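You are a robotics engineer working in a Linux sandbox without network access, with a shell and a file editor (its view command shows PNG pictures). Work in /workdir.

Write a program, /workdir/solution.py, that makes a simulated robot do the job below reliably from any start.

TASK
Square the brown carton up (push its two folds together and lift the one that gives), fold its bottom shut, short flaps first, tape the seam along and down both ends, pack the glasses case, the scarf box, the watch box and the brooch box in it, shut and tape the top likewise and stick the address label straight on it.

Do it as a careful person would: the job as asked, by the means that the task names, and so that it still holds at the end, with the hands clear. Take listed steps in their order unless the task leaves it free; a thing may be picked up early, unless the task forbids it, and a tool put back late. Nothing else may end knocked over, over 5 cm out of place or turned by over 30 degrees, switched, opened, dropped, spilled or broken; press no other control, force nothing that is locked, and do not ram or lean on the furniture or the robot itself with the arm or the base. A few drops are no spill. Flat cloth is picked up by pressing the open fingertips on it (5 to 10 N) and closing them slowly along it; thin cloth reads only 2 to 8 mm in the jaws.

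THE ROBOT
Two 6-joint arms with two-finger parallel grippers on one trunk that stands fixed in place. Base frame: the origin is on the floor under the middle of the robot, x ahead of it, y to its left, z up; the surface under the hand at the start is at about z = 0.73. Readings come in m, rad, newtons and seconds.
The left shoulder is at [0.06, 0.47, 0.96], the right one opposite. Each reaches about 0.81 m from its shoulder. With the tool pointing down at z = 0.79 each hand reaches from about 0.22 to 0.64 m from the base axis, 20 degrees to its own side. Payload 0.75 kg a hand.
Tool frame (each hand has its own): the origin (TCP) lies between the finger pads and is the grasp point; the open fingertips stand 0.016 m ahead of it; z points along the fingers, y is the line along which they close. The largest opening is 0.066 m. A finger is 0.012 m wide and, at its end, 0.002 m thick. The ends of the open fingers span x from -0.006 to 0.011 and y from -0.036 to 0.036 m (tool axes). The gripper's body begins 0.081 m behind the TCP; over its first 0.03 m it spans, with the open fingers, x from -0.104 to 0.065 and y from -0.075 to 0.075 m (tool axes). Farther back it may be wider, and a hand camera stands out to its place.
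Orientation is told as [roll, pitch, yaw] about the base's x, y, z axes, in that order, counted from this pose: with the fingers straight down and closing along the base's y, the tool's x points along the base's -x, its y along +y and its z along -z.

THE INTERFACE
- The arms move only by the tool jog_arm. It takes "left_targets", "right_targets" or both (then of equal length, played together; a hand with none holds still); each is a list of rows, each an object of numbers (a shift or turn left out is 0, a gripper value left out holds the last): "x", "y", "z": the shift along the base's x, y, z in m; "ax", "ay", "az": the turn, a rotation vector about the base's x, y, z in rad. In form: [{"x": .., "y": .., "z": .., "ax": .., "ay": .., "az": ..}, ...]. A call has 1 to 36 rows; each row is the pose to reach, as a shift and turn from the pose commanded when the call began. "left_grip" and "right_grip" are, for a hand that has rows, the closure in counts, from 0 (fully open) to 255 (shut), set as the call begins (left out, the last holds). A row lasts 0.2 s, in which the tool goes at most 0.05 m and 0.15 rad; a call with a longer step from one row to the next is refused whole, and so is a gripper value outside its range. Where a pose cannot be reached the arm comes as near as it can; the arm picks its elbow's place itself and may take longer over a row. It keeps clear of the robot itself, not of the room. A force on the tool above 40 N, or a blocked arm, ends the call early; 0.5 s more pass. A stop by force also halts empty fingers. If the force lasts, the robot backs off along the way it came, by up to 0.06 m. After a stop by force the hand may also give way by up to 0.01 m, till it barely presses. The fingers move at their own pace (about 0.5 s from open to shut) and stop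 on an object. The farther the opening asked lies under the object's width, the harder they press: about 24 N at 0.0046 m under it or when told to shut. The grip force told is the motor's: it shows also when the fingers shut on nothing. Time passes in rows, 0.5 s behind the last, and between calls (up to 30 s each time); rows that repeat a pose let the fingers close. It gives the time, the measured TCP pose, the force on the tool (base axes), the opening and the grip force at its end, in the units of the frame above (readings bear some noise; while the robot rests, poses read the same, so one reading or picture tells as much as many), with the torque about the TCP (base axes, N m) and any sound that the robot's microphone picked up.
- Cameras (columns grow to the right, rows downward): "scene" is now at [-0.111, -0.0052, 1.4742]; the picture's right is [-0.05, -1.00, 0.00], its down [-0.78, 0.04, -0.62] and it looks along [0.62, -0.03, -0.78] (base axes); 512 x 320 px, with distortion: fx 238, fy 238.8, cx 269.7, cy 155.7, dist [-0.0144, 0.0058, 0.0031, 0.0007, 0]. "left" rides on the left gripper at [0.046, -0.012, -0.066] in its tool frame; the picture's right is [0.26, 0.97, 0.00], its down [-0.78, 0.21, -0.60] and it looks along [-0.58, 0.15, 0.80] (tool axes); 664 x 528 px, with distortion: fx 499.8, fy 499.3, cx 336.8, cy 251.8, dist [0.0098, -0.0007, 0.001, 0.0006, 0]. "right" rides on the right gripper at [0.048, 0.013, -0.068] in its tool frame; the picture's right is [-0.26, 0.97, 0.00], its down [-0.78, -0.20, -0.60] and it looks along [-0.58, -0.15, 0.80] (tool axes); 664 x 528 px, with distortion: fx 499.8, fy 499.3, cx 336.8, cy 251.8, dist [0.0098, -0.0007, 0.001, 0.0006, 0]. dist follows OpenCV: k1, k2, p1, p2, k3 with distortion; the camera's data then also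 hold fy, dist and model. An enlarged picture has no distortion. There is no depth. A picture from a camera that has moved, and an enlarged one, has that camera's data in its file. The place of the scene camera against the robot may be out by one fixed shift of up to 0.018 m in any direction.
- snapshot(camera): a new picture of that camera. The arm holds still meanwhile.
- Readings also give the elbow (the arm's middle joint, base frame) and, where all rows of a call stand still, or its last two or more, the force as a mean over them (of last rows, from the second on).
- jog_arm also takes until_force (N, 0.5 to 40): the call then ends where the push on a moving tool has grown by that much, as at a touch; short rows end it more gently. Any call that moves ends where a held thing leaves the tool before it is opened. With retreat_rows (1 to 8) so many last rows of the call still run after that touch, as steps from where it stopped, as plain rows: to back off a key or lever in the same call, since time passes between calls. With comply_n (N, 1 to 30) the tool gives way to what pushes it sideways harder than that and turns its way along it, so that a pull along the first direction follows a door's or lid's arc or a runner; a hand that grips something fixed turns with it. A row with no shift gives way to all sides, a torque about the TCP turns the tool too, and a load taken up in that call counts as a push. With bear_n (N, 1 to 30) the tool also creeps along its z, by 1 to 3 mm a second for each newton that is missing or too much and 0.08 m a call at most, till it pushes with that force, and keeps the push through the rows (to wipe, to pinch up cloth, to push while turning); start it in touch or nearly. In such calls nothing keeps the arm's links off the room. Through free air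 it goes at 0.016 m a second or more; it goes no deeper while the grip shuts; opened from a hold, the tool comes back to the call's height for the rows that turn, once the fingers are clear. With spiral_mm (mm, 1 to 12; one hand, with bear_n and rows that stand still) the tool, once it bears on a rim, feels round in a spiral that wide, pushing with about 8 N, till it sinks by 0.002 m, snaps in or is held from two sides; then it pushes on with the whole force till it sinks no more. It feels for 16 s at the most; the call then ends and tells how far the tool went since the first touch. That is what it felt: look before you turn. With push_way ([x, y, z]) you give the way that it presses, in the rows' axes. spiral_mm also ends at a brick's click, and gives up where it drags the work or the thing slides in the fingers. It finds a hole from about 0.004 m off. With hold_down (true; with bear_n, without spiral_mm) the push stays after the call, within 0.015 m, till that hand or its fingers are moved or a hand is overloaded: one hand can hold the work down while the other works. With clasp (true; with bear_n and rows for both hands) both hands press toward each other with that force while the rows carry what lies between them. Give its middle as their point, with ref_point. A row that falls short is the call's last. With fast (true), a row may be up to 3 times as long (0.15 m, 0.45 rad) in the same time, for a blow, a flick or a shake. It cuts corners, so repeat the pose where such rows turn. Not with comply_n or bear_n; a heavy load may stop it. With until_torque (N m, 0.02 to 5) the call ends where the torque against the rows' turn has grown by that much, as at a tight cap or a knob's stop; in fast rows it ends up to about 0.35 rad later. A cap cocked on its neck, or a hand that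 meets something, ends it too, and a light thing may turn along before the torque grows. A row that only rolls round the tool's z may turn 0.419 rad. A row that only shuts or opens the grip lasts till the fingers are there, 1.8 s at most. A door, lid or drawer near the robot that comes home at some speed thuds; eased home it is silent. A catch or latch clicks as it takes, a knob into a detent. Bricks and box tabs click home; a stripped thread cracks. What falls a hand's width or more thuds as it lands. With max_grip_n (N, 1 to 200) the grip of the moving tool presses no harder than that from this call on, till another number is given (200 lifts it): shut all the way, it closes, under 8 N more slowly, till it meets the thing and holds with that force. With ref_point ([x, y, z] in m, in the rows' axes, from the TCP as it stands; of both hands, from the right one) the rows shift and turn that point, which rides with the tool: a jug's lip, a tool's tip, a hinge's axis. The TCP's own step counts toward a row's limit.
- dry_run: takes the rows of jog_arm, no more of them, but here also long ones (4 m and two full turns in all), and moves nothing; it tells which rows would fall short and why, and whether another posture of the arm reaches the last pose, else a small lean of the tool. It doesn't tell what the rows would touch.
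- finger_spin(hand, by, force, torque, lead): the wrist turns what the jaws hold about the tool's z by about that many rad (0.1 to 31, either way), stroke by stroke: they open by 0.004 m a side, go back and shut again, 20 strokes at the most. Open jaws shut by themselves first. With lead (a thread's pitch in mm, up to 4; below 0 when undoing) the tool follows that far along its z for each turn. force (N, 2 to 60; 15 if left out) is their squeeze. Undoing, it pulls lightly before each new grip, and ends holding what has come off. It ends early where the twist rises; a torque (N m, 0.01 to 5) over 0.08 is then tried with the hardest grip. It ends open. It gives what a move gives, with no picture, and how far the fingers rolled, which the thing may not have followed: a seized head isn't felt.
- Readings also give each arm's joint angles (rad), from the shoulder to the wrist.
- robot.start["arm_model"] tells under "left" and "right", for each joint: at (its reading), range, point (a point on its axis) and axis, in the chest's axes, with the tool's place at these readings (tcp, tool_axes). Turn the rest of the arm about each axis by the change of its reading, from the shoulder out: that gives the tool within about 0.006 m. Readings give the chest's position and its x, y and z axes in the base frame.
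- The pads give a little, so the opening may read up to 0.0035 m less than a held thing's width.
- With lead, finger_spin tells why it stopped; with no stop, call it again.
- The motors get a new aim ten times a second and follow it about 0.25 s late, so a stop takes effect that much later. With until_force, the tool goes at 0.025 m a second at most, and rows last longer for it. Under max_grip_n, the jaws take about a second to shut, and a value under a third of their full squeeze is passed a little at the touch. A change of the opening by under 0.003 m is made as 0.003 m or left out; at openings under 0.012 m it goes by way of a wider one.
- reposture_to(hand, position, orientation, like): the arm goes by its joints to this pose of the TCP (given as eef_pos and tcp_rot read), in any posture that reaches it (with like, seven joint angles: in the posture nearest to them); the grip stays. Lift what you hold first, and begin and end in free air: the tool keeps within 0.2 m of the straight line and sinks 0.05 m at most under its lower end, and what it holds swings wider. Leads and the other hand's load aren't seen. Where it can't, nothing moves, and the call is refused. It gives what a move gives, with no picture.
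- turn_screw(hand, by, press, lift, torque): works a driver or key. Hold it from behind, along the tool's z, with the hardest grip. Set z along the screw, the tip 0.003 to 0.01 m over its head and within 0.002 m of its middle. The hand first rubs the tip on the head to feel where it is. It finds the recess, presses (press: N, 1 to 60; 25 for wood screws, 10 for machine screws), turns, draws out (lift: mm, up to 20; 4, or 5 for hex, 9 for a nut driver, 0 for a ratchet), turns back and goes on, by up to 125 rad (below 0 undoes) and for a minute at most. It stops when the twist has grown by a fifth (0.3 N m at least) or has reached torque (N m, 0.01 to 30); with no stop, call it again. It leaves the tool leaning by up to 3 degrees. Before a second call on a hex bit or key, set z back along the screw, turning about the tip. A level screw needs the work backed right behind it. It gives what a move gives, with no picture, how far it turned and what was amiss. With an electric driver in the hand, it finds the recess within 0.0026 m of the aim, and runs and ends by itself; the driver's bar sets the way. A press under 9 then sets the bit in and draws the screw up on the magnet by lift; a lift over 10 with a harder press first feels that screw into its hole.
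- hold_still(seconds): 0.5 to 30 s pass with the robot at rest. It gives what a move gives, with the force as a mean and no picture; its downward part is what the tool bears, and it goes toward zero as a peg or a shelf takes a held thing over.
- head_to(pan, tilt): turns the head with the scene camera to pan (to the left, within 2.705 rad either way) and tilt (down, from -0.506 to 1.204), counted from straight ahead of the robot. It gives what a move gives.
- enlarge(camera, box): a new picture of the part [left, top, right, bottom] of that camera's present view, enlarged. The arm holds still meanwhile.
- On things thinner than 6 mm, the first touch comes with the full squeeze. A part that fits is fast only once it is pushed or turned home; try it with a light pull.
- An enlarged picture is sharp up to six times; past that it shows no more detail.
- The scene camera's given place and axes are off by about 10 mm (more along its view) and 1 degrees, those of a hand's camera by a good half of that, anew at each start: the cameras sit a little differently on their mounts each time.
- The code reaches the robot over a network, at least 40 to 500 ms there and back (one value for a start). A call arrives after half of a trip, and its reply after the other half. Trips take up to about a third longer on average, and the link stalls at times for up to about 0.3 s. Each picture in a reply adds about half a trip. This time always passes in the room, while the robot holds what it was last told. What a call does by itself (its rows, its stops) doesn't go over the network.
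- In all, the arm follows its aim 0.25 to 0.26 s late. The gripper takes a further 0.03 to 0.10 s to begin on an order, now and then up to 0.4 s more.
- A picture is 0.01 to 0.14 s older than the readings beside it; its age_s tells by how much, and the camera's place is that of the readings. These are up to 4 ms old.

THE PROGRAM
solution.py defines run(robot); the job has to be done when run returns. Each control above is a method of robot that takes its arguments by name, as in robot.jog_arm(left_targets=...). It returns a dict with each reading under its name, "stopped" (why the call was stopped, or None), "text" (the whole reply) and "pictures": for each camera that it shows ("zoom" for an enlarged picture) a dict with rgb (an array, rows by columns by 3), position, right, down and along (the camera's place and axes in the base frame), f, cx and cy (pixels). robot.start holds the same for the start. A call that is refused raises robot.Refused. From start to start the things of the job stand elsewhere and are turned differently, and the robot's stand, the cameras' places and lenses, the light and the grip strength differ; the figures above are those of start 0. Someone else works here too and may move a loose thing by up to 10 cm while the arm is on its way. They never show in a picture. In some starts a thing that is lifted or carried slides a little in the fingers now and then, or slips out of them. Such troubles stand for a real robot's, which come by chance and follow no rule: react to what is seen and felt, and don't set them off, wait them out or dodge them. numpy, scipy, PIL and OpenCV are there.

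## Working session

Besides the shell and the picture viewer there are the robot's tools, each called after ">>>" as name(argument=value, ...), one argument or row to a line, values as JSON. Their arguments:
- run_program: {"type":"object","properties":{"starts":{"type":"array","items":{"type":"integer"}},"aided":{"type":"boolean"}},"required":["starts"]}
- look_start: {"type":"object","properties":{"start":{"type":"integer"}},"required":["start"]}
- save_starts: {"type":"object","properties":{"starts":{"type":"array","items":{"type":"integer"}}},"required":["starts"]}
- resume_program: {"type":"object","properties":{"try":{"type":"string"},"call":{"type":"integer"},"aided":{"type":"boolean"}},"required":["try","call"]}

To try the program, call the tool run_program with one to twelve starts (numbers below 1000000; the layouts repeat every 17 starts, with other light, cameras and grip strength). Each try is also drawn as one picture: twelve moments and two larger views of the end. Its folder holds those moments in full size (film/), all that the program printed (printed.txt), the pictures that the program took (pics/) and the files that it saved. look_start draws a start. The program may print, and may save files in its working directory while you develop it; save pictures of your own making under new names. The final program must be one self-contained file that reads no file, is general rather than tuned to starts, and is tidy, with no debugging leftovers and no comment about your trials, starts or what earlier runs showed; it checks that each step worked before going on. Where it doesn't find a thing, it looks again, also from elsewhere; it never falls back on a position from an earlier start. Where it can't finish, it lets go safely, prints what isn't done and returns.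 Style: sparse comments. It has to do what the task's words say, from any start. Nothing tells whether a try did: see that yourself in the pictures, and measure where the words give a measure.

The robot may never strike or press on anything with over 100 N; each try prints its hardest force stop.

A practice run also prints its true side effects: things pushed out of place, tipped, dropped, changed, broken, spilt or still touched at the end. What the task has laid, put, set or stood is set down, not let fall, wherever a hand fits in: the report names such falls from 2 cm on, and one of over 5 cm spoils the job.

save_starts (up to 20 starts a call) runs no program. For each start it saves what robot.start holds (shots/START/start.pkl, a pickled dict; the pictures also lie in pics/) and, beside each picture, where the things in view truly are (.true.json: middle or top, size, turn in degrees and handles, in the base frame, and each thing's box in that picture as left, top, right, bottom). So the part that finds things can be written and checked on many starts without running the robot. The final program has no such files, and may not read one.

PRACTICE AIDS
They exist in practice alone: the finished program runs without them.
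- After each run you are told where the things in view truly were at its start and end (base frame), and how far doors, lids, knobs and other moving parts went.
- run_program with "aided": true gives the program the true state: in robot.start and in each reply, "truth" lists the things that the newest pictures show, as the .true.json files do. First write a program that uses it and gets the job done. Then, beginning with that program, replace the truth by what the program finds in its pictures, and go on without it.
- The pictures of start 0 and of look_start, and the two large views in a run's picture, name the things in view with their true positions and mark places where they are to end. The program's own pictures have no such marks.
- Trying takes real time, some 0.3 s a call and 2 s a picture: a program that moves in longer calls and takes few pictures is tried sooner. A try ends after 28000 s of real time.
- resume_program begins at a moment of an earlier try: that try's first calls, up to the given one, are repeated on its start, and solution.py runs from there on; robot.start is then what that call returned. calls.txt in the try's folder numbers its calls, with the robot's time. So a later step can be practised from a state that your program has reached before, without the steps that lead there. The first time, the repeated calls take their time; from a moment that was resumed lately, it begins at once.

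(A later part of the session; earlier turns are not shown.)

View /workdir/v/a.png

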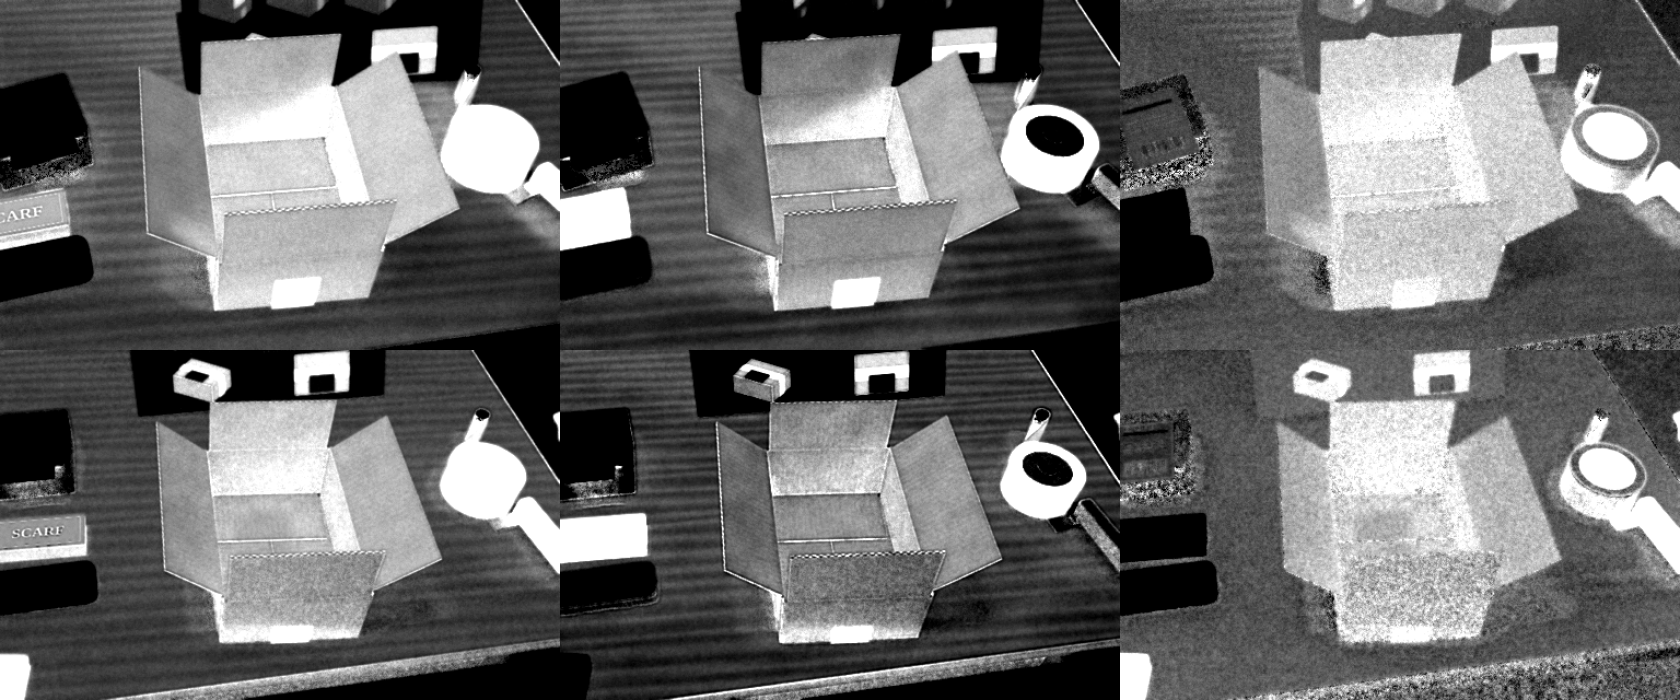

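```bash
cd /workdir && wc -l src/*.py dev/*.py && cat src/10_geometry.py src/20_rig.py
```

```text
   215 src/10_geometry.py
   322 src/20_rig.py
   133 src/30_calibration.py
   122 src/40_seeing.py
   304 src/45_things.py
   395 src/50_carton.py
   262 src/60_tape.py
   159 src/70_pack.py
    65 src/80_label.py
    54 src/90_job.py
    22 dev/cal.py
    50 dev/dry.py
   115 dev/env.py
    25 dev/fit1.py
    14 dev/fit2.py
    14 dev/fitk.py
    17 dev/fric.py
    12 dev/job.py
    18 dev/kin.py
   208 dev/lib.py
    15 dev/mont.py
    50 dev/optcal.py
    11 dev/orth.py
    16 dev/overview.py
    36 dev/sq.py
     3 dev/step.py
    20 dev/t1.py
     8 dev/t10.py
     5 dev/t11.py
    12 dev/t12.py
    19 dev/t13.py
    13 dev/t14.py
    23 dev/t15.py
    12 dev/t16.py
    23 dev/t2.py
    13 dev/t3.py
    19 dev/t4.py
    12 dev/t5.py
    23 dev/t6.py
    18 dev/t7.py
    14 dev/t8.py
    49 dev/t9.py
    14 dev/tcal.py
    24 dev/vis.py
  2978 total
"""Squares, folds, tapes, packs and labels a carton with two arms."""
import contextlib
import itertools

import cv2
import numpy as np
from scipy.optimize import least_squares
from scipy.spatial.transform import Rotation

HANDS = ("left", "right")
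SIDE = {"left": 1, "right": -1}
TABLE = 0.73
FULL = 0.066
X, Y, Z = np.eye(3)
DOWN = np.diag([-1.0, 1.0, -1.0])
rad = np.radians


class Failed(Exception):
    """A step did not work and trying again has not helped."""


def vec(*a):
    return np.array(a[0] if len(a) == 1 else a, float)


def norm(v):
    return float(np.linalg.norm(v))


def unit(v):
    return vec(v) / norm(v)


def wrap(a, period=2 * np.pi):
    return (a + period / 2) % period - period / 2


def heading(a):
    return vec(np.cos(a), np.sin(a), 0)


def bearing(v):
    return float(np.arctan2(v[1], v[0]))


def turn(v):
    return Rotation.from_rotvec(v).as_matrix()


def rotvec(R):
    return Rotation.from_matrix(R).as_rotvec()


def spin(axis, a):
    """Rotation matrices about base axis 0, 1 or 2."""
    a = np.asarray(a, float)
    R = np.zeros(a.shape + (3, 3))
    i, j = (axis + 1) % 3, (axis + 2) % 3
    R[..., axis, axis] = 1
    R[..., i, i] = R[..., j, j] = np.cos(a)
    R[..., j, i] = np.sin(a)
    R[..., i, j] = -np.sin(a)
    return R


def rx(a):
    return spin(0, a)


def ry(a):
    return spin(1, a)


def rz(a):
    return spin(2, a)


def facing(z, x):
    """Tool axes with the fingers along z and the tool's x as near x as can be."""
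    z = unit(z)
    x = unit(x - z * (x @ z))
    return np.c_[x, np.cross(z, x), z]


def slanted(way, degrees):
    """Downward, leaning by so many degrees toward a level way."""
    return unit(way) * np.sin(rad(degrees)) - Z * np.cos(rad(degrees))


def tip_at(point, R):
    return point - 0.016 * R[:, 2], R


def between(a, b, t):
    return a[0] + (b[0] - a[0]) * t, turn(rotvec(b[1] @ a[1].T) * t) @ a[1]


# Arm kinematics

LOWER = vec(-3.0, -1.8, 0.035, -2.92, 0.15, -2.92)
UPPER = vec(3.0, 1.2217, 3.106, 2.92, 2.199, 2.92)
STIFFNESS = vec(62, 220, 200, 20, 40, 15)
SAG = vec(0, 0.035, 0.03, 0.07, 0.035, 0)
FRICTION = vec(2.4, 0, 4.4, 3.3, 4.3, 3) / 1000
LOAD_FRICTION = vec(0, 0.027, 0.0086, 0, 0, 0)
UPPER_ARM = vec(0.0595, 0, 0.3)


def shoulder(hand):
    return vec(0.06, 0.47 * SIDE[hand], 0.96)


def chain(hand, q):
    """TCP, tool axes, elbow and wrist for one or many sets of joint angles."""
    q, s = np.asarray(q), -SIDE[hand]
    R = rz(s * q[..., 0]) @ ry(q[..., 1])
    elbow = shoulder(hand) + R @ UPPER_ARM
    R = R @ ry(q[..., 2])
    wrist = elbow + 0.3 * R[..., 2]
    R = R @ rz(s * q[..., 3]) @ ry(q[..., 4]) @ rz(s * q[..., 5])
    return wrist + 0.2 * R[..., 2], R, elbow, wrist


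def forward(hand, q):
    return chain(hand, q)[:2]


def inverse(hand, p, R):
    """Joint angles for a pose; the arm is stretched toward one that is too far."""
    w = p - 0.2 * R[:, 2] - shoulder(hand)
    link, kink = norm(UPPER_ARM), np.arctan2(UPPER_ARM[0], UPPER_ARM[2])
    bend = np.arccos(np.clip((w @ w - link ** 2 - 0.09) / (0.6 * link), -1, 1))
    lean = np.arctan2(norm(w[:2]), w[2]) - np.arctan2(0.3 * np.sin(bend), link + 0.3 * np.cos(bend))
    M = (rz(bearing(w)) @ ry(lean + bend)).T @ R
    s = -SIDE[hand]
    return vec(s * bearing(w), lean - kink, bend + kink, s * np.arctan2(M[1, 2], M[0, 2]),
               np.arccos(np.clip(M[2, 2], -1, 1)), s * np.arctan2(M[2, 1], -M[2, 0]))


def slack(hand, pose):
    """How far, in rad, the nearest joint is from its end or the arm from being stretched."""
    q = inverse(hand, *pose)
    return min((q - LOWER).min(), (UPPER - q).min(), (q[2] - 0.33) / 2)


def levers(hand, q, local):
    """How a point on the tool moves with each joint."""
    p, R = forward(hand, q + np.eye(7, 6) * 1e-5)
    points = p + R @ local
    return (points[:6] - points[6]) / 1e-5


def pressing(hand, pose, force, point):
    """The pose to command so that the soft arm, held at this pose, exerts this force at a point."""
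    q = inverse(hand, *pose)
    return forward(hand, q + levers(hand, q, pose[1].T @ (point - pose[0])) @ force / STIFFNESS)


# Clearance: the arm is a set of balls, the room a set of upright boxes

HAND_BALLS = vec([(0, s * y, z, r) for s in (-1, 1) for y, z, r in
                  ((0.028, 0.006, 0.012), (0.034, -0.02, 0.018), (0.04, -0.05, 0.026), (0.05, -0.1, 0.03))]
                 + [(0, 0, -0.1, 0.035), (-0.05, 0, -0.1, 0.03), (-0.08, 0, -0.1, 0.028),
                    (0.046, 0, -0.072, 0.024), (0, 0, -0.15, 0.042), (0, 0, -0.2, 0.042)])


def balls(hand, q, load=()):
    p, R, elbow, wrist = chain(hand, np.atleast_2d(q))
    local = np.vstack([HAND_BALLS, *load])
    t = np.linspace(0, 0.85, 6)[:, None]
    centres = np.concatenate([p[:, None] + np.einsum("nij,kj->nki", R, local[:, :3]),
                              elbow[:, None] + t * (wrist - elbow)[:, None]], 1)
    return centres, np.r_[local[:, 3], np.full(len(t), 0.04)]


def block(centre, yaw, half_x, half_y, top):
    return vec(centre[0], centre[1], yaw, half_x, half_y, top)


def gap_to_blocks(centres, radii, blocks):
    b = vec(blocks)
    d = centres[..., None, :2] - b[:, :2]
    c, s = np.cos(b[:, 2]), np.sin(b[:, 2])
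    out = np.stack([abs(d[..., 0] * c + d[..., 1] * s) - b[:, 3], abs(d[..., 1] * c - d[..., 0] * s) - b[:, 4],
                    centres[..., None, 2] - b[:, 5]])
    gap = np.linalg.norm(np.maximum(out, 0), axis=0) + np.minimum(out.max(0), 0)
    return (gap.min(-1) - radii).min(-1)


def hand_points(opening):
    """The hand in finer detail than its balls."""
    fingers = [(x, s * (opening / 2 + 0.001 + min(0.46 * d, 0.026)), 0.016 - d, 0.001) for d in (0, 0.012, 0.025, 0.04, 0.055, 0.065)
               for x in (-0.41 * d, 0.004, 0.009 + 0.2 * d + 0.007 * (d > 0.06)) for s in (-1, 1)]
    body = [(x, y, -0.082, 0.01) for x in (-0.012, 0.012) for y in np.linspace(-0.066, 0.066, 5)]
    return np.vstack([fingers, body, (0.054, 0, -0.085, 0.02), (-0.05, 0, -0.11, 0.025), (-0.085, 0, -0.105, 0.024), HAND_BALLS[-2:]])


def clearance(hand, pose, blocks, points=hand_points(FULL)):
    centres, radii = balls(hand, inverse(hand, *pose))
    centres = np.vstack([pose[0] + points[:, :3] @ pose[1].T, centres[0, len(HAND_BALLS):]])
    return gap_to_blocks(centres, np.r_[points[:, 3], radii[len(HAND_BALLS):]], blocks)


def gap_between(a, b):
    d = np.linalg.norm(a[0][:, :, None] - b[0][:, None], axis=-1) - a[1][:, None] - b[1]
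    return d.min((1, 2))


def joint_line(points, step):
    out = [points[0][None]]
        n = int(abs(b - a).max() / step) + 1
        out.append(a + (b - a) * np.arange(1, n + 1)[:, None] / n)
    return np.vstack(out)


# Cameras

class View:
    """A picture with the place and axes (right, down, along) of its camera."""

    shares, weight = None, 1.0

    def __init__(self, picture):
        self.rgb = np.ascontiguousarray(picture["rgb"], np.uint8)
        self.place = vec(picture["position"])
        u, _, v = np.linalg.svd(np.c_[picture["right"], picture["down"], picture["along"]])
        self.axes = u @ v
        self.focal = vec(picture["f"], picture.get("fy", picture["f"]))
        self.middle = vec(picture["cx"], picture["cy"])
        self.dist = vec(picture.get("dist", np.zeros(5)))

    def pixel(self, points):
        d = (np.asarray(points, float) - self.place) @ self.axes
        x, y = np.moveaxis(np.clip(d[..., :2] / np.maximum(d[..., 2:], 1e-3), -2, 2), -1, 0)
        k1, k2, p1, p2, k3 = self.dist
        r = x * x + y * y
        g = 1 + k1 * r + k2 * r ** 2 + k3 * r ** 3
        bent = [x * g + 2 * p1 * x * y + p2 * (r + 2 * x * x), y * g + 2 * p2 * x * y + p1 * (r + 2 * y * y)]
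        return np.stack(bent, -1) * self.focal + self.middle

    def sees(self, points, margin=2):
        uv = self.pixel(points)
        return ((uv > margin) & (uv < vec(self.rgb.shape[1::-1]) - 1 - margin)).all(-1)

    def sample(self, grid, image=None):
        uv = self.pixel(grid).astype(np.float32)
        return cv2.remap(self.rgb if image is None else image, uv[..., 0], uv[..., 1], cv2.INTER_LINEAR)


def plane(origin, down, right, rows, cols):
    return origin + np.arange(rows)[:, None, None] * down + np.arange(cols)[:, None] * right


# Motion

ROOM = {"table": block((0, 0), 0, 3, 3, TABLE), "platform": block((-0.83, 0), 0, 1, 1, 0.85),
        "mast": block((-1, 0), 0, 1, 0.25, 2),
        "left base": block((0.06, 0.47), 0, 0.06, 0.06, 0.98), "right base": block((0.06, -0.47), 0, 0.06, 0.06, 0.98)}
PARK = {"left": (vec(0.32, 0.5, 1.02), DOWN), "right": (vec(0.3, -0.64, 1.02), DOWN)}


class Rig:
    """Moves the arms in true coordinates and takes pictures with corrected cameras."""

    def __init__(self, robot):
        self.robot, self.now = robot, robot.start
        self.offset = {h: np.zeros(6) for h in HANDS}
        self.askew = {c: np.zeros(6) for c in HANDS + ("scene",)}
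        self.sent = {h: self.reading(h) for h in HANDS}
        self.aim = dict(self.sent)
        self.trim = {h: np.zeros(6) for h in HANDS}
        self.drift = {h: np.zeros(6) for h in HANDS}
        self.weight = {h: (0.0, np.zeros(3)) for h in HANDS}
        self.unsure = set(HANDS)
        self.load = {h: () for h in HANDS}
        self.blocks = dict(ROOM, unseen=block((0, 0), 0, 3, 3, 0.82), back=block((1.66, 0), 0, 1, 3, 0.98))
        self.mount, self.overview, self.table_tint, self.things = {}, None, {}, {}
        self.rise, self.edge, self.rips, self.gun = np.zeros(3), 0.2, 0, None
        for h in HANDS:
            view, (p, R) = View(robot.start["pictures"][h]), self.reading(h)
            self.mount[h] = R.T @ (view.place - p), R.T @ view.axes

    def reading(self, hand):
        return vec(self.now[hand + "_eef_pos"]), Rotation.from_euler("xyz", self.now[hand + "_tcp_rot"]).as_matrix() @ DOWN

    def joints(self, hand):
        return np.delete(vec(self.now[hand + "_joint angles"]), 2) + self.offset[hand]

    def pose(self, hand):
        p, R = forward(hand, self.joints(hand))
        return p + self.rise, R

    def tip(self, hand):
        p, R = self.pose(hand)
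        return p + 0.016 * R[:, 2]

    def width(self, hand):
        return self.now[hand + "_gripper_width"]

    def allowance(self, hand, q):
        """What the joints must be told beyond their aim, for their offsets, sag and friction."""
        lift = levers(hand, q, vec(-0.02, 0, -0.1))[:, 2]
        newtons, point = self.weight[hand]
        return (SAG * lift + newtons * levers(hand, q, point)[:, 2] / STIFFNESS + self.trim[hand] - self.offset[hand]
                + (FRICTION + LOAD_FRICTION * abs(lift)) * self.drift[hand])

    def adopt(self, hand):
        """Takes the read pose as the commanded one."""
        self.sent[hand], self.aim[hand] = self.reading(hand), self.pose(hand)
        self.trim[hand], self.drift[hand] = np.zeros(6), np.zeros(6)

    def follow(self, ways, speed=0.03, swing=0.12, rest=0, grips=None, **options):
        """Leads the hands through equally long lists of poses. Tells why they stopped early, if they did."""
        def split(starts, ends, length, angle):
            n = 1 + int(max(max(norm(b[0] - a[0]) / length, norm(rotvec(b[1] @ a[1].T)) / angle) for a, b in zip(starts, ends)))
            return [[between(a, b, (i + 1) / n) for a, b in zip(starts, ends)] for i in range(n)]

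        def told(hand, pose):
            q = inverse(hand, *pose)
            if slack(hand, pose) < -0.1:
                raise Failed(f"the {hand} hand cannot reach {pose[0].round(2)}")
            self.drift[hand] = np.clip(self.drift[hand] + (q - inverse(hand, *self.aim[hand])) / 0.003, -1, 1)
            self.aim[hand] = pose
            p, R = forward(hand, q + self.allowance(hand, q))
            return p - self.rise, R

        steps = [[self.sent[h] for h in ways]]
        for poses in zip(*ways.values()):
            for step in split([self.aim[h] for h in ways], poses, speed, swing):
                steps += split(steps[-1], [told(h, pose) for h, pose in zip(ways, step)], 0.0495, 0.149)
        rows = dict(zip(ways, map(list, zip(*steps))))
        rows = {h: r[1:] + r[-1:] * rest for h, r in rows.items()}
        for h, opening in (grips or {}).items():
            options[h + "_grip"] = int(round(255 * (1 - np.clip(opening / 0.066, 0, 1))))
        while any(rows.values()):
            n = min(next((i for i, (_, R) in enumerate(r) if i == 36 or norm(rotvec(R @ self.sent[h][1].T)) > 2.8), len(r))
                    for h, r in rows.items())
            for h, r in rows.items():
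                p0, R0 = self.sent[h]
                options[h + "_targets"] = [dict(zip(("x", "y", "z", "ax", "ay", "az"), np.r_[p - p0, rotvec(R @ R0.T)].tolist()))
                                           for p, R in r[:n]]
            self.now = self.robot.jog_arm(**options)
            self.rips += sum(line.count("rip") for line in self.now["text"].splitlines() if line.startswith("heard"))
            why = self.now["stopped"] or ("out of reach" if "out of reach" in self.now["text"] else None)
            if why:
                for h in ways:
                    self.adopt(h)
                    self.unsure.add(h)
                if "until_force" not in options:
                    raise Failed(why)
                return why
            for h, r in rows.items():
                self.sent[h], rows[h] = r[n - 1], r[n:]
        return None

    def lead(self, steps, **options):
        return self.follow({h: [step[h] for step in steps] for h in HANDS}, **options)

    def line(self, hand, *poses, grip=None, **options):
        return self.follow({hand: poses}, grips=None if grip is None else {hand: grip}, **options)

    def shift(self, hand, by, **options):
        return self.line(hand, (self.aim[hand][0] + by, self.aim[hand][1]), **options)

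    def grip(self, hand, opening, rest=3, **options):
        self.line(hand, self.aim[hand], grip=opening, rest=rest, **options)
        return self.width(hand)

    def settle(self, *hands, within=0.002):
        """Takes out what is left between the aimed and the reached pose."""
        for _ in range(3):
            off = [h for h in hands if norm(self.aim[h][0] - self.pose(h)[0]) > within
                   or norm(rotvec(self.aim[h][1] @ self.pose(h)[1].T)) > 12 * within]
            if not off:
                return
            for h in off:
                miss = inverse(h, *self.aim[h]) - inverse(h, *self.pose(h))
                self.trim[h] = np.clip(self.trim[h] + miss, -0.05, 0.05)
                self.drift[h] = np.clip(self.drift[h] + miss / 0.003, -1, 1)
            self.follow({h: [self.aim[h]] for h in off}, rest=1)

    def resync(self, hand):
        """After a stop the commanded pose is not known exactly, so it is set anew."""
        told = self.reading(hand)
        try:
            self.now = self.robot.reposture_to(hand=hand, position=told[0].tolist(), orientation=list(self.now[hand + "_tcp_rot"]),
                                               like=list(self.now[hand + "_joint angles"]))
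        except self.robot.Refused:
            return
        self.adopt(hand)
        self.sent[hand] = told
        self.unsure.discard(hand)

    def route(self, hand, goal, beside):
        other = HANDS[1 - HANDS.index(hand)]
        still = balls(other, beside, self.load[other])
        start = inverse(hand, *self.aim[hand])

        def gaps(q):
            moving = balls(hand, q, self.load[hand])
            return np.minimum(gap_to_blocks(*moving, list(self.blocks.values())), gap_between(moving, still))

        ends, rng = gaps(vec(start, goal)) - 0.004, np.random.default_rng(0)
        if gap_between(balls(hand, goal, self.load[hand]), still)[0] < -0.01:
            return None
        up = vec(0, -0.25, 0, 0, 0, 0)
        tries = [[start + up * a, goal + up * b] for a, b in ((0, 0), (0, 1), (1, 0), (1, 1), (2, 1), (1, 2), (2, 2))]
        for spread in np.linspace(0.1, 0.9, 500):
            tries.append([start + (goal - start) * t + up + rng.normal(0, spread, 6) for t in (0.25, 0.75)])
        for vias in tries:
            q = joint_line([start, *[v if norm(v - e) == 0 else np.clip(v, LOWER + 0.12, UPPER - 0.12)
                                     for v, e in zip(vias, (start, goal))], goal], 0.035)
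            need = np.minimum(np.minimum(ends[0] + 0.08 * abs(q - start).max(1), ends[1] + 0.08 * abs(q - goal).max(1)), 0.02)
            if q[:, 2].min() > min(0.33, start[2], goal[2]) - 0.01 and (gaps(q) > need).all():
                return q
        return None

    def travel(self, goals, pace=1.0, grips=None, **options):
        """Brings hands to poses through free air, by their joints."""
        for h in self.unsure & set(goals):
            self.resync(h)
        for order in (list(goals), list(goals)[::-1])[:len(goals)]:
            at, routes = {h: inverse(h, *self.aim[h]) for h in HANDS}, {}
            for h in order:
                at[h] = inverse(h, *goals[h])
                routes[h] = self.route(h, at[h], at[HANDS[1 - HANDS.index(h)]])
                self.trim[h] = np.zeros(6)
            if all(q is not None for q in routes.values()):
                break
        else:
            raise Failed("no free way for the " + " and ".join(goals) + " arm")
        n, timed = 1, {}
        for h, q in routes.items():
            p, R = forward(h, q)
            cost = np.max([np.linalg.norm(np.diff(p, axis=0), axis=1) / 0.04, abs(np.diff(q, axis=0)).max(1) / 0.17,
                           Rotation.from_matrix(R[1:] @ R[:-1].transpose(0, 2, 1)).magnitude() / 0.13], 0)
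            timed[h] = np.r_[0, np.cumsum(cost + 1e-9)] / pace
            n = max(n, int(timed[h][-1]) + 1)
        rows = {h: np.c_[tuple(np.interp(np.linspace(0, t[-1], n + 1)[1:], t, c) for c in routes[h].T)] for h, t in timed.items()}
        together = len(rows) == 1 or gap_between(*[balls(h, rows[h], self.load[h]) for h in HANDS]).min() > 0.02
        for group in [list(rows)] if together else [[h] for h in rows]:
            why = self.follow({h: list(zip(*forward(h, rows[h]))) for h in group}, speed=0.05, swing=0.15, rest=1,
                              grips={h: g for h, g in (grips or {}).items() if h in group}, **options)
            if why:
                return why
        return None

    def go(self, hand, pose, grip=None, **options):
        return self.travel({hand: pose}, grips=None if grip is None else {hand: grip}, **options)

    def park(self, *hands):
        away = {h: PARK[h] for h in hands if norm(self.aim[h][0] - PARK[h][0]) > 0.03}
        if away:
            self.travel(away)

    def withdraw(self, *hands):
        """Eases off, lets go and backs the hands away along their fingers and upward, as far as they easily can."""
        for h in hands:
            self.resync(h)
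            self.load[h], self.weight[h] = (), (0.0, np.zeros(3))
        for h in hands:
            p, R = self.aim[h]
            away = max(((p - R[:, 2] * back + Z * up, R) for back, up in ((0.04, 0.05), (0.07, 0), (0, 0.06), (0.03, 0))),
                       key=lambda pose: min(slack(h, pose), 0.02))
            with contextlib.suppress(Failed):
                self.grip(h, min(self.width(h) + 0.012, FULL), max_grip_n=200)
                self.line(h, away, speed=0.015)
        self.park(*hands)

    def others(self, *names):
        return [b for name, b in self.blocks.items() if name not in names]

    def camera(self, name, given, offset=None, askew=None):
        """Where a camera truly is. Given is its told place and axes or, on a hand, the arm's read joints."""
        e = self.askew[name] if askew is None else askew
        if name == "scene":
            return given[0] + e[:3] + self.rise, turn(e[3:]) @ given[1]
        p, R = forward(name, given + (self.offset[name] if offset is None else offset))
        return p + R @ (self.mount[name][0] + e[:3]) + self.rise, R @ turn(e[3:]) @ self.mount[name][1]

    def corrected(self, name, picture):
        view = View(picture)
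        view.name, view.given = name, (view.place, view.axes)
        if name != "scene":
            R = view.axes @ self.mount[name][1].T
            view.given = inverse(name, view.place - R @ self.mount[name][0], R)
        view.place, view.axes = self.camera(name, view.given)
        return view

    def look(self, name):
        return self.corrected(name, self.robot.snapshot(camera=name)["pictures"][name])

    def zoom(self, point, times):
        """An enlarged picture of the scene camera round a point."""
        if self.overview is None:
            self.overview = self.look("scene")
        size = vec(self.overview.rgb.shape[1::-1])
        half = size / times / 2
        uv = np.clip(self.overview.pixel(point), half, size - 1 - half)
        reply = self.robot.enlarge(camera="scene", box=[int(v) for v in np.r_[uv - half, uv + half]])
        return self.corrected("scene", reply["pictures"]["zoom"])

    def glances(self, point, times, free=()):
        """Ever wider pictures of a place, then with the free hands out of the way, then from these hands."""
        yield self.zoom(point, times)
        yield self.zoom(point, times * 0.65)
        if free:
            self.park(*free)
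            yield self.zoom(point, times * 0.8)
            yield self.zoom(point, 1.8)
        for hand in free:
            view = self.peer(hand, point, [point + vec(dx, SIDE[hand] * dy, up) for dx, dy, up in
                                           ((0, 0.15, 0.33), (-0.1, 0.25, 0.3), (-0.15, 0, 0.3))])
            self.park(hand)
            if view:
                yield view

    def search(self, what, spot, point, times, free=()):
        for view in self.glances(point, times, free):
            found = spot(view)
            if found:
                return found
        raise Failed(f"the {what} is not seen as it should be")

    def peer(self, hand, target, places):
        """A picture of a point from the first of these camera places that the hand can take."""
        for place in places:
            poses = [(place - R @ self.mount[hand][0], R) for R in (facing(target - place, heading(a) + 0.01 * Z) @ self.mount[hand][1].T
                                                                    for a in np.linspace(0, 2 * np.pi, 24, endpoint=False))]
            poses.sort(key=lambda pose: abs(inverse(hand, *pose)[5]) * 0.05 - min(slack(hand, pose), 0.25))
            for pose in poses[:12]:
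                if slack(hand, pose) > 0.05 and gap_to_blocks(*balls(hand, inverse(hand, *pose)), list(self.blocks.values()))[0] > 0.02:
                    self.go(hand, pose)
                    return self.look(hand)
        return None
```

```bash
cd /workdir && cat src/30_calibration.py src/40_seeing.py
```

```text
# Calibration: joint offsets and camera mounts from what all three cameras see of the table

SURVEY = {"left": vec((0.11, -0.28, 2.42, 1.01, 1.16, -0.3), (1.33, 0.92, 0.89, -1.2, 1.72, -1.37),
                      (1.33, -0.1, 2.16, -1.02, 1.24, -0.49), (1.03, 0.3, 1.93, -1.6, 0.4, -0.43),
                      (0.45, 0.44, 1.44, 0.97, 0.75, 2.37), (1.12, 0.69, 0.96, 0.1, 1.03, 1.13)),
          "right": vec((0.27, 0.72, 1.27, 1.14, 1.66, 0.23), (0.22, -0.51, 2.61, 1.64, 0.7, 0.59),
                       (-0.1, 0.04, 1.79, 0.41, 1.62, -0.64), (0.82, 0.27, 1.62, -0.2, 0.86, -1.31),
                       (1.17, 0.93, 0.92, -1.23, 1.67, -1.93), (1.38, 0.33, 1.81, -1.51, 0.72, -2.12))}


def survey(rig, shift):
    rig.now = rig.robot.head_to(pan=-0.15, tilt=0.87)
    rig.park(*HANDS)
    views = [rig.zoom(vec(0.48, y, TABLE), 3.3) for y in (0.12, -0.33)]
    for hand in HANDS:
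        for q in SURVEY[hand]:
            rig.go(hand, forward(hand, q - shift * vec(0, 1, 0, 0, 0, 0)), grip=FULL)
            views.append(rig.look(hand))
        rig.park(hand)
    return views


def landmarks(view):
    """Spots of a picture, found in its view from above: their rays in camera axes, places and descriptors."""
    grid = plane(vec(0.8, 0.45, 0.745), -X * 0.001, -Y * 0.001, 600, 1100)
    grey = view.sample(grid, cv2.cvtColor(view.rgb, cv2.COLOR_RGB2GRAY))
    usable = view.sees(grid, 6) & (np.linalg.norm(grid - view.place, axis=-1) < view.focal[0] * 0.0016)
    grey = np.clip(grey * (150 / max(np.median(grey[usable]), 20)), 0, 255).astype(np.uint8)
    usable = cv2.erode(usable.astype(np.uint8), np.ones((11, 11), np.uint8))
    sift = cv2.SIFT_create(900, contrastThreshold=0.008)
    spots = {k.pt: k for k in sift.detect(grey, usable) if k.size < 22}
    for k in spots.values():
        k.angle = 0
    spots, looks = sift.compute(grey, list(spots.values()))
    if not spots:
        return np.zeros((0, 3)), np.zeros((0, 3)), np.zeros((0, 128))
    uv = vec([k.pt for k in spots]) - 0.25
    places = grid[0, 0] - 0.001 * (uv[:, 1:] * X + uv[:, :1] * Y)
    rays = (places - view.place) @ view.axes
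    return rays / np.linalg.norm(rays, axis=1)[:, None], places, np.sqrt(looks / looks.sum(1)[:, None])


def match_views(views):
    """Pairs of rays that may show the same spot, as view numbers and rays."""
    found = [landmarks(v) for v in views]
    pairs = []
    for i, (rays_a, places_a, looks_a) in enumerate(found):
        for j, (rays_b, places_b, looks_b) in enumerate(found[:i]):
            if min(len(rays_a), len(rays_b)) < 3 or views[i].name == views[j].name == "scene":
                continue
            d = np.sqrt(np.maximum(2 - 2 * looks_a @ looks_b.T, 0))
            d[np.linalg.norm(places_a[:, None, :2] - places_b[:, :2], axis=-1) > 0.09] = 0.7
            best, two = d.argmin(1), np.partition(d, 1, axis=1)
            for a in np.flatnonzero((two[:, 0] < 0.75 * two[:, 1]) & (two[:, 0] < 0.42) & (d.argmin(0)[best] == np.arange(len(best)))):
                pairs.append(((i, a), (j, best[a])))
    return found, pairs


def calibrate(rig, views):
    """Fits the offsets. Gives the places of the spots that agree."""
    found, pairs = match_views(views)
    spread = np.r_[[0.015, 0.012, 0.012, 0.04, 0.03, 0.06] * 2, ([0.005] * 3 + [0.01] * 3) * 2, [0.015] * 3, [0.02] * 3]

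    def unpack(x):
        x = (x * spread).reshape(5, 6)
        return dict(zip(HANDS, x[:2])), dict(zip(HANDS + ("scene",), x[2:]))

    def misses(x, track, view, ray):
        offset, askew = unpack(x)
        cameras = [rig.camera(v.name, v.given, offset.get(v.name), askew[v.name]) for v in views]
        origin = vec([c[0] for c in cameras])[view]
        way = np.einsum("nij,nj->ni", vec([c[1] for c in cameras])[view], ray)
        across = np.eye(3) - way[:, :, None] * way[:, None]
        lhs, rhs = np.tile(np.diag([0, 0, 1e-4]), (track.max() + 1, 1, 1)), np.tile(1e-4 * 0.75 * Z, (track.max() + 1, 1))
        np.add.at(lhs, track, across)
        np.add.at(rhs, track, np.einsum("nij,nj->ni", across, origin))
        points = np.linalg.solve(lhs, rhs[..., None])[track, :, 0]
        return np.einsum("nij,nj->ni", across, points - origin), points

    def listed(tracks):
        rows = [(t, i, found[i][0][a]) for t, spots in enumerate(tracks) for i, a in spots]
        return [np.array(column) for column in zip(*rows)]

    def agreeing(tracks, x, limit, band):
        data = listed(tracks)
        miss, points = misses(x, *data)
        bad = set(data[0][(np.linalg.norm(miss, axis=1) > limit) | (abs(points[:, 2] - 0.775) > band)])
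        return [t for k, t in enumerate(tracks) if k not in bad]

    def fit(tracks, x, scale):
        data = listed(tracks)

        def residuals(x):
            miss = misses(x, *data)[0] / scale
            size = (miss ** 2).sum(1, keepdims=True) + 1e-12
            return np.r_[(miss * np.sqrt(np.log1p(size) / size)).ravel() * 0.5, x]
        return least_squares(residuals, x, max_nfev=12).x

    x = np.zeros(len(spread))
    for limit, band, scale in ((0.02, 0.12, 0.004), (0.006, 0.08, 0.0015), (0.002, 0.07, 0.0007)):
        kept = agreeing(pairs, x, limit, band) if pairs else []
        if len(kept) < 60:
            return None
        x = fit(kept, x, scale)
    group = {}
    for a, b in agreeing(pairs, x, 0.001, 0.065):
        joined = group.get(a, {a}) | group.get(b, {b})
        group.update(dict.fromkeys(joined, joined))
    tracks = agreeing([sorted(t) for t in {frozenset(t) for t in group.values()}], x, 0.003, 0.065)
    x = fit(tracks, x, 0.0006)
    rig.offset, rig.askew = unpack(x)
    realign(rig, views)
    return misses(x, *listed(tracks))[1]


def realign(rig, views):
    for h in HANDS:
        rig.aim[h] = rig.pose(h)
    for view in views + [rig.overview]:
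        view.place, view.axes = rig.camera(view.name, view.given)


def level(rig, views, spots, tops):
    """Raises the frame so that the spots on these blocks' tops are as high as they should be."""
    errors = []
    for top in tops:
        local = (spots - vec(top[0], top[1], top[5])) @ rz(top[2])
        errors += list(local[(abs(local) < (top[3], top[4], 0.012)).all(1), 2])
    if len(errors) > 20:
        rig.rise = -Z * np.median(errors)
        realign(rig, views)


# Seeing: a thing is a set of convex parts, and it is where their outline covers most of its colour

# log(red / green) and log(blue / green), counted from those of the table
TINTS = {"table": (0, 0), "carton": (0.1, -0.12), "tape": (0.31, -0.68), "red": (0.9, 0.1), "white": (-0.13, 0.21),
         "glasses case": (-0.86, 0.18), "scarf box": (0.02, -0.69), "watch box": (-0.36, 0.61), "brooch box": (0.19, 0.28)}


def tint(rgb):
    r, g, b = np.moveaxis(np.log(rgb.astype(np.float32) + 4), -1, 0)
    return np.stack([r - g, b - g, np.maximum(np.maximum(r, g), b)], -1)


def table_tint(views):
    """The table is the palest of the large warm areas."""
    grid = plane(vec(0.3, -0.6, TABLE), X * 0.006, Y * 0.006, 65, 170)
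    t = np.vstack([tint(v.sample(grid)[v.sees(grid)]) for v in views])
    t = t[(abs(t[:, 0] - 0.18) < 0.2) & (abs(t[:, 0] - t[:, 1] - 0.5) < 0.3) & (t[:, 2] > 4.3)]
    warmth = t[:, 0] - t[:, 1]
    mode = np.percentile(warmth, 25)
    for _ in range(6):
        near = abs(warmth - mode) < 0.07
        mode = np.median(warmth[near])
    return np.median(t[near], 0)


def evidence(rig, view, colours, against=None):
    """For each pixel: 1 for these colours, -1 for those against them and 0 for the rest, the robot and the floor."""
    if view.shares is None:
        t = tint(cv2.GaussianBlur(view.rgb, (0, 0), 0.7)) - rig.table_tint[view.name]
        d = np.linalg.norm(t[:, :, None, :2] - vec(list(TINTS.values())).astype(np.float32), axis=-1)
        shares = np.exp((d.min(-1, keepdims=True) - d) / 0.04)
        shares /= shares.sum(-1, keepdims=True)
        grey = (d[..., list(TINTS).index("white")] < 0.25) & (t[..., 2] < -0.6)
        dark = cv2.dilate((grey | (t[..., 2] < -1.5)).astype(np.uint8), np.ones((3, 3), np.uint8))
        view.shares = dict(zip(TINTS, np.moveaxis(shares * (1 - dark[..., None]), -1, 0)))
        for pale in ("table", "white"):
            view.shares[pale] *= np.clip((t[..., 2] + 0.8) / 0.25, 0, 1)
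    against = [c for c in TINTS if c not in colours] if against is None else against
    found = sum(view.shares[c] for c in colours) - sum(view.shares[c] for c in against)
    if "carton" in colours:
        x = np.linspace(rig.edge + 0.002, rig.edge - 0.15, 2)
        found[outline(view, [vec([(a, b, TABLE) for a in x for b in (-0.7, 0.4)])]) > 0] = 0
    return found.astype(np.float32)


def outline(view, parts):
    mask = np.zeros(view.rgb.shape[:2], np.uint8)
    uv = np.round(view.pixel(np.vstack(parts)) * 16).astype(np.int32)
    for points in np.split(uv, np.cumsum([len(p) for p in parts])[:-1]):
        cv2.fillConvexPoly(mask, cv2.convexHull(points), 1, shift=4)
    return mask


def fit(layers, start, spread, rounds=18, stay=0.0):
    """Layers are (view, evidence, shape). Gives the shapes' parameters that cover most evidence."""
    def worth(x):
        parts = {shape: shape(x) for _, _, shape in layers}
        total = 0.0
        for view, found, shape in layers:
            total += cv2.sumElems(cv2.copyTo(found, outline(view, parts[shape])))[0] * view.weight
        return total - stay * (((x - start) / spread) ** 2).sum()

    start, spread, rng = vec(start), vec(spread), np.random.default_rng(0)
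    mean, scatter = start, np.eye(len(start))
    weights = np.log(12.5 / np.arange(1, 13)) / np.log(12.5 / np.arange(1, 13)).sum()
    for _ in range(rounds):
        steps = rng.standard_normal((20 + len(start), len(start))) @ np.linalg.cholesky(scatter).T
        steps = np.vstack([steps, -steps])
        best = steps[np.argsort([-worth(mean + s * spread) for s in steps])[:12]]
        mean, scatter = mean + weights @ best * spread, 0.35 * scatter + 0.65 * (best.T * weights) @ best
    return mean


def likeness(view, found, parts):
    """How well an outline and the evidence agree, from 0 to 1, and which share of the outline is in view."""
    inside = outline(view, parts)
    reach = 2 * int(np.sqrt(inside.sum()) * 0.08 + 2) + 1
    ring = cv2.dilate(inside, np.ones((reach, reach), np.uint8)) > inside
    hit, miss, spill = found[inside > 0].clip(0).sum(), -found[inside > 0].clip(None, 0).sum(), found[ring].clip(0).sum()
    return hit / (hit + miss + spill + 1), (hit + miss) / (inside.sum() + 1) * view.sees(np.vstack(parts), 0).mean()


def edge_match(view, found, parts):
    """Which share of an outline has the colour just inside and not just outside, and which share of it can be judged."""
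    pixels = view.focal[0] / norm(np.vstack(parts).mean(0) - view.place)
    inside = outline(view, parts)
    depth = (cv2.distanceTransform(inside, cv2.DIST_L2, 3) - cv2.distanceTransform(1 - inside, cv2.DIST_L2, 3)) / pixels
    votes = (found * np.sign(depth))[(abs(depth) > 0.003) & (abs(depth) < 0.012)]
    return votes.clip(0).sum() / (abs(votes).sum() + 1), abs(votes).sum() / (len(votes) + 1) * view.sees(np.vstack(parts), 0).mean()


def patches(view, found, height, least):
    """The middles, at this height, of the patches of a colour that are at least so many square metres large."""
    mask = cv2.morphologyEx((found > 0.3).astype(np.uint8), cv2.MORPH_OPEN, np.ones((3, 3), np.uint8))
    _, _, stats, middles = cv2.connectedComponentsWithStats(mask)
    out = []
    for area, uv in sorted(zip(stats[1:, 4], middles[1:].tolist()), reverse=True):
        ray = view.axes @ np.r_[(uv - view.middle) / view.focal, 1]
        depth = (height - view.place[2]) / ray[2]
        if depth > 0 and area * (depth / view.focal[0]) ** 2 > least:
            out.append(view.place + ray * depth)
    return out


def prism(corners, *offsets):
    return np.vstack([vec(corners) + o for o in offsets])


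def slab(middle, yaw, length, width, low, high):
    corners = [middle[:2] + (heading(yaw) * a * length + heading(yaw + np.pi / 2) * b * width)[:2] / 2 for a in (-1, 1) for b in (-1, 1)]
    return prism(np.c_[corners, np.zeros(4)], Z * low, Z * high)


def table_edge(rig, view):
    """How near the table comes, as far as it is seen."""
    grid = plane(vec(0.15, -0.55, TABLE), X * 0.002, Y * 0.01, 130, 100)
    bright = tint(view.rgb)[..., 2] - rig.table_tint[view.name][2] > -0.45
    bare = view.sample(grid, evidence(rig, view, ["table"]) * bright) > 0.3
    share = (bare & view.sees(grid)).sum(1) / np.maximum(view.sees(grid).sum(1), 1)
    return 0.15 + 0.002 * np.argmax(share > 0.3)
```

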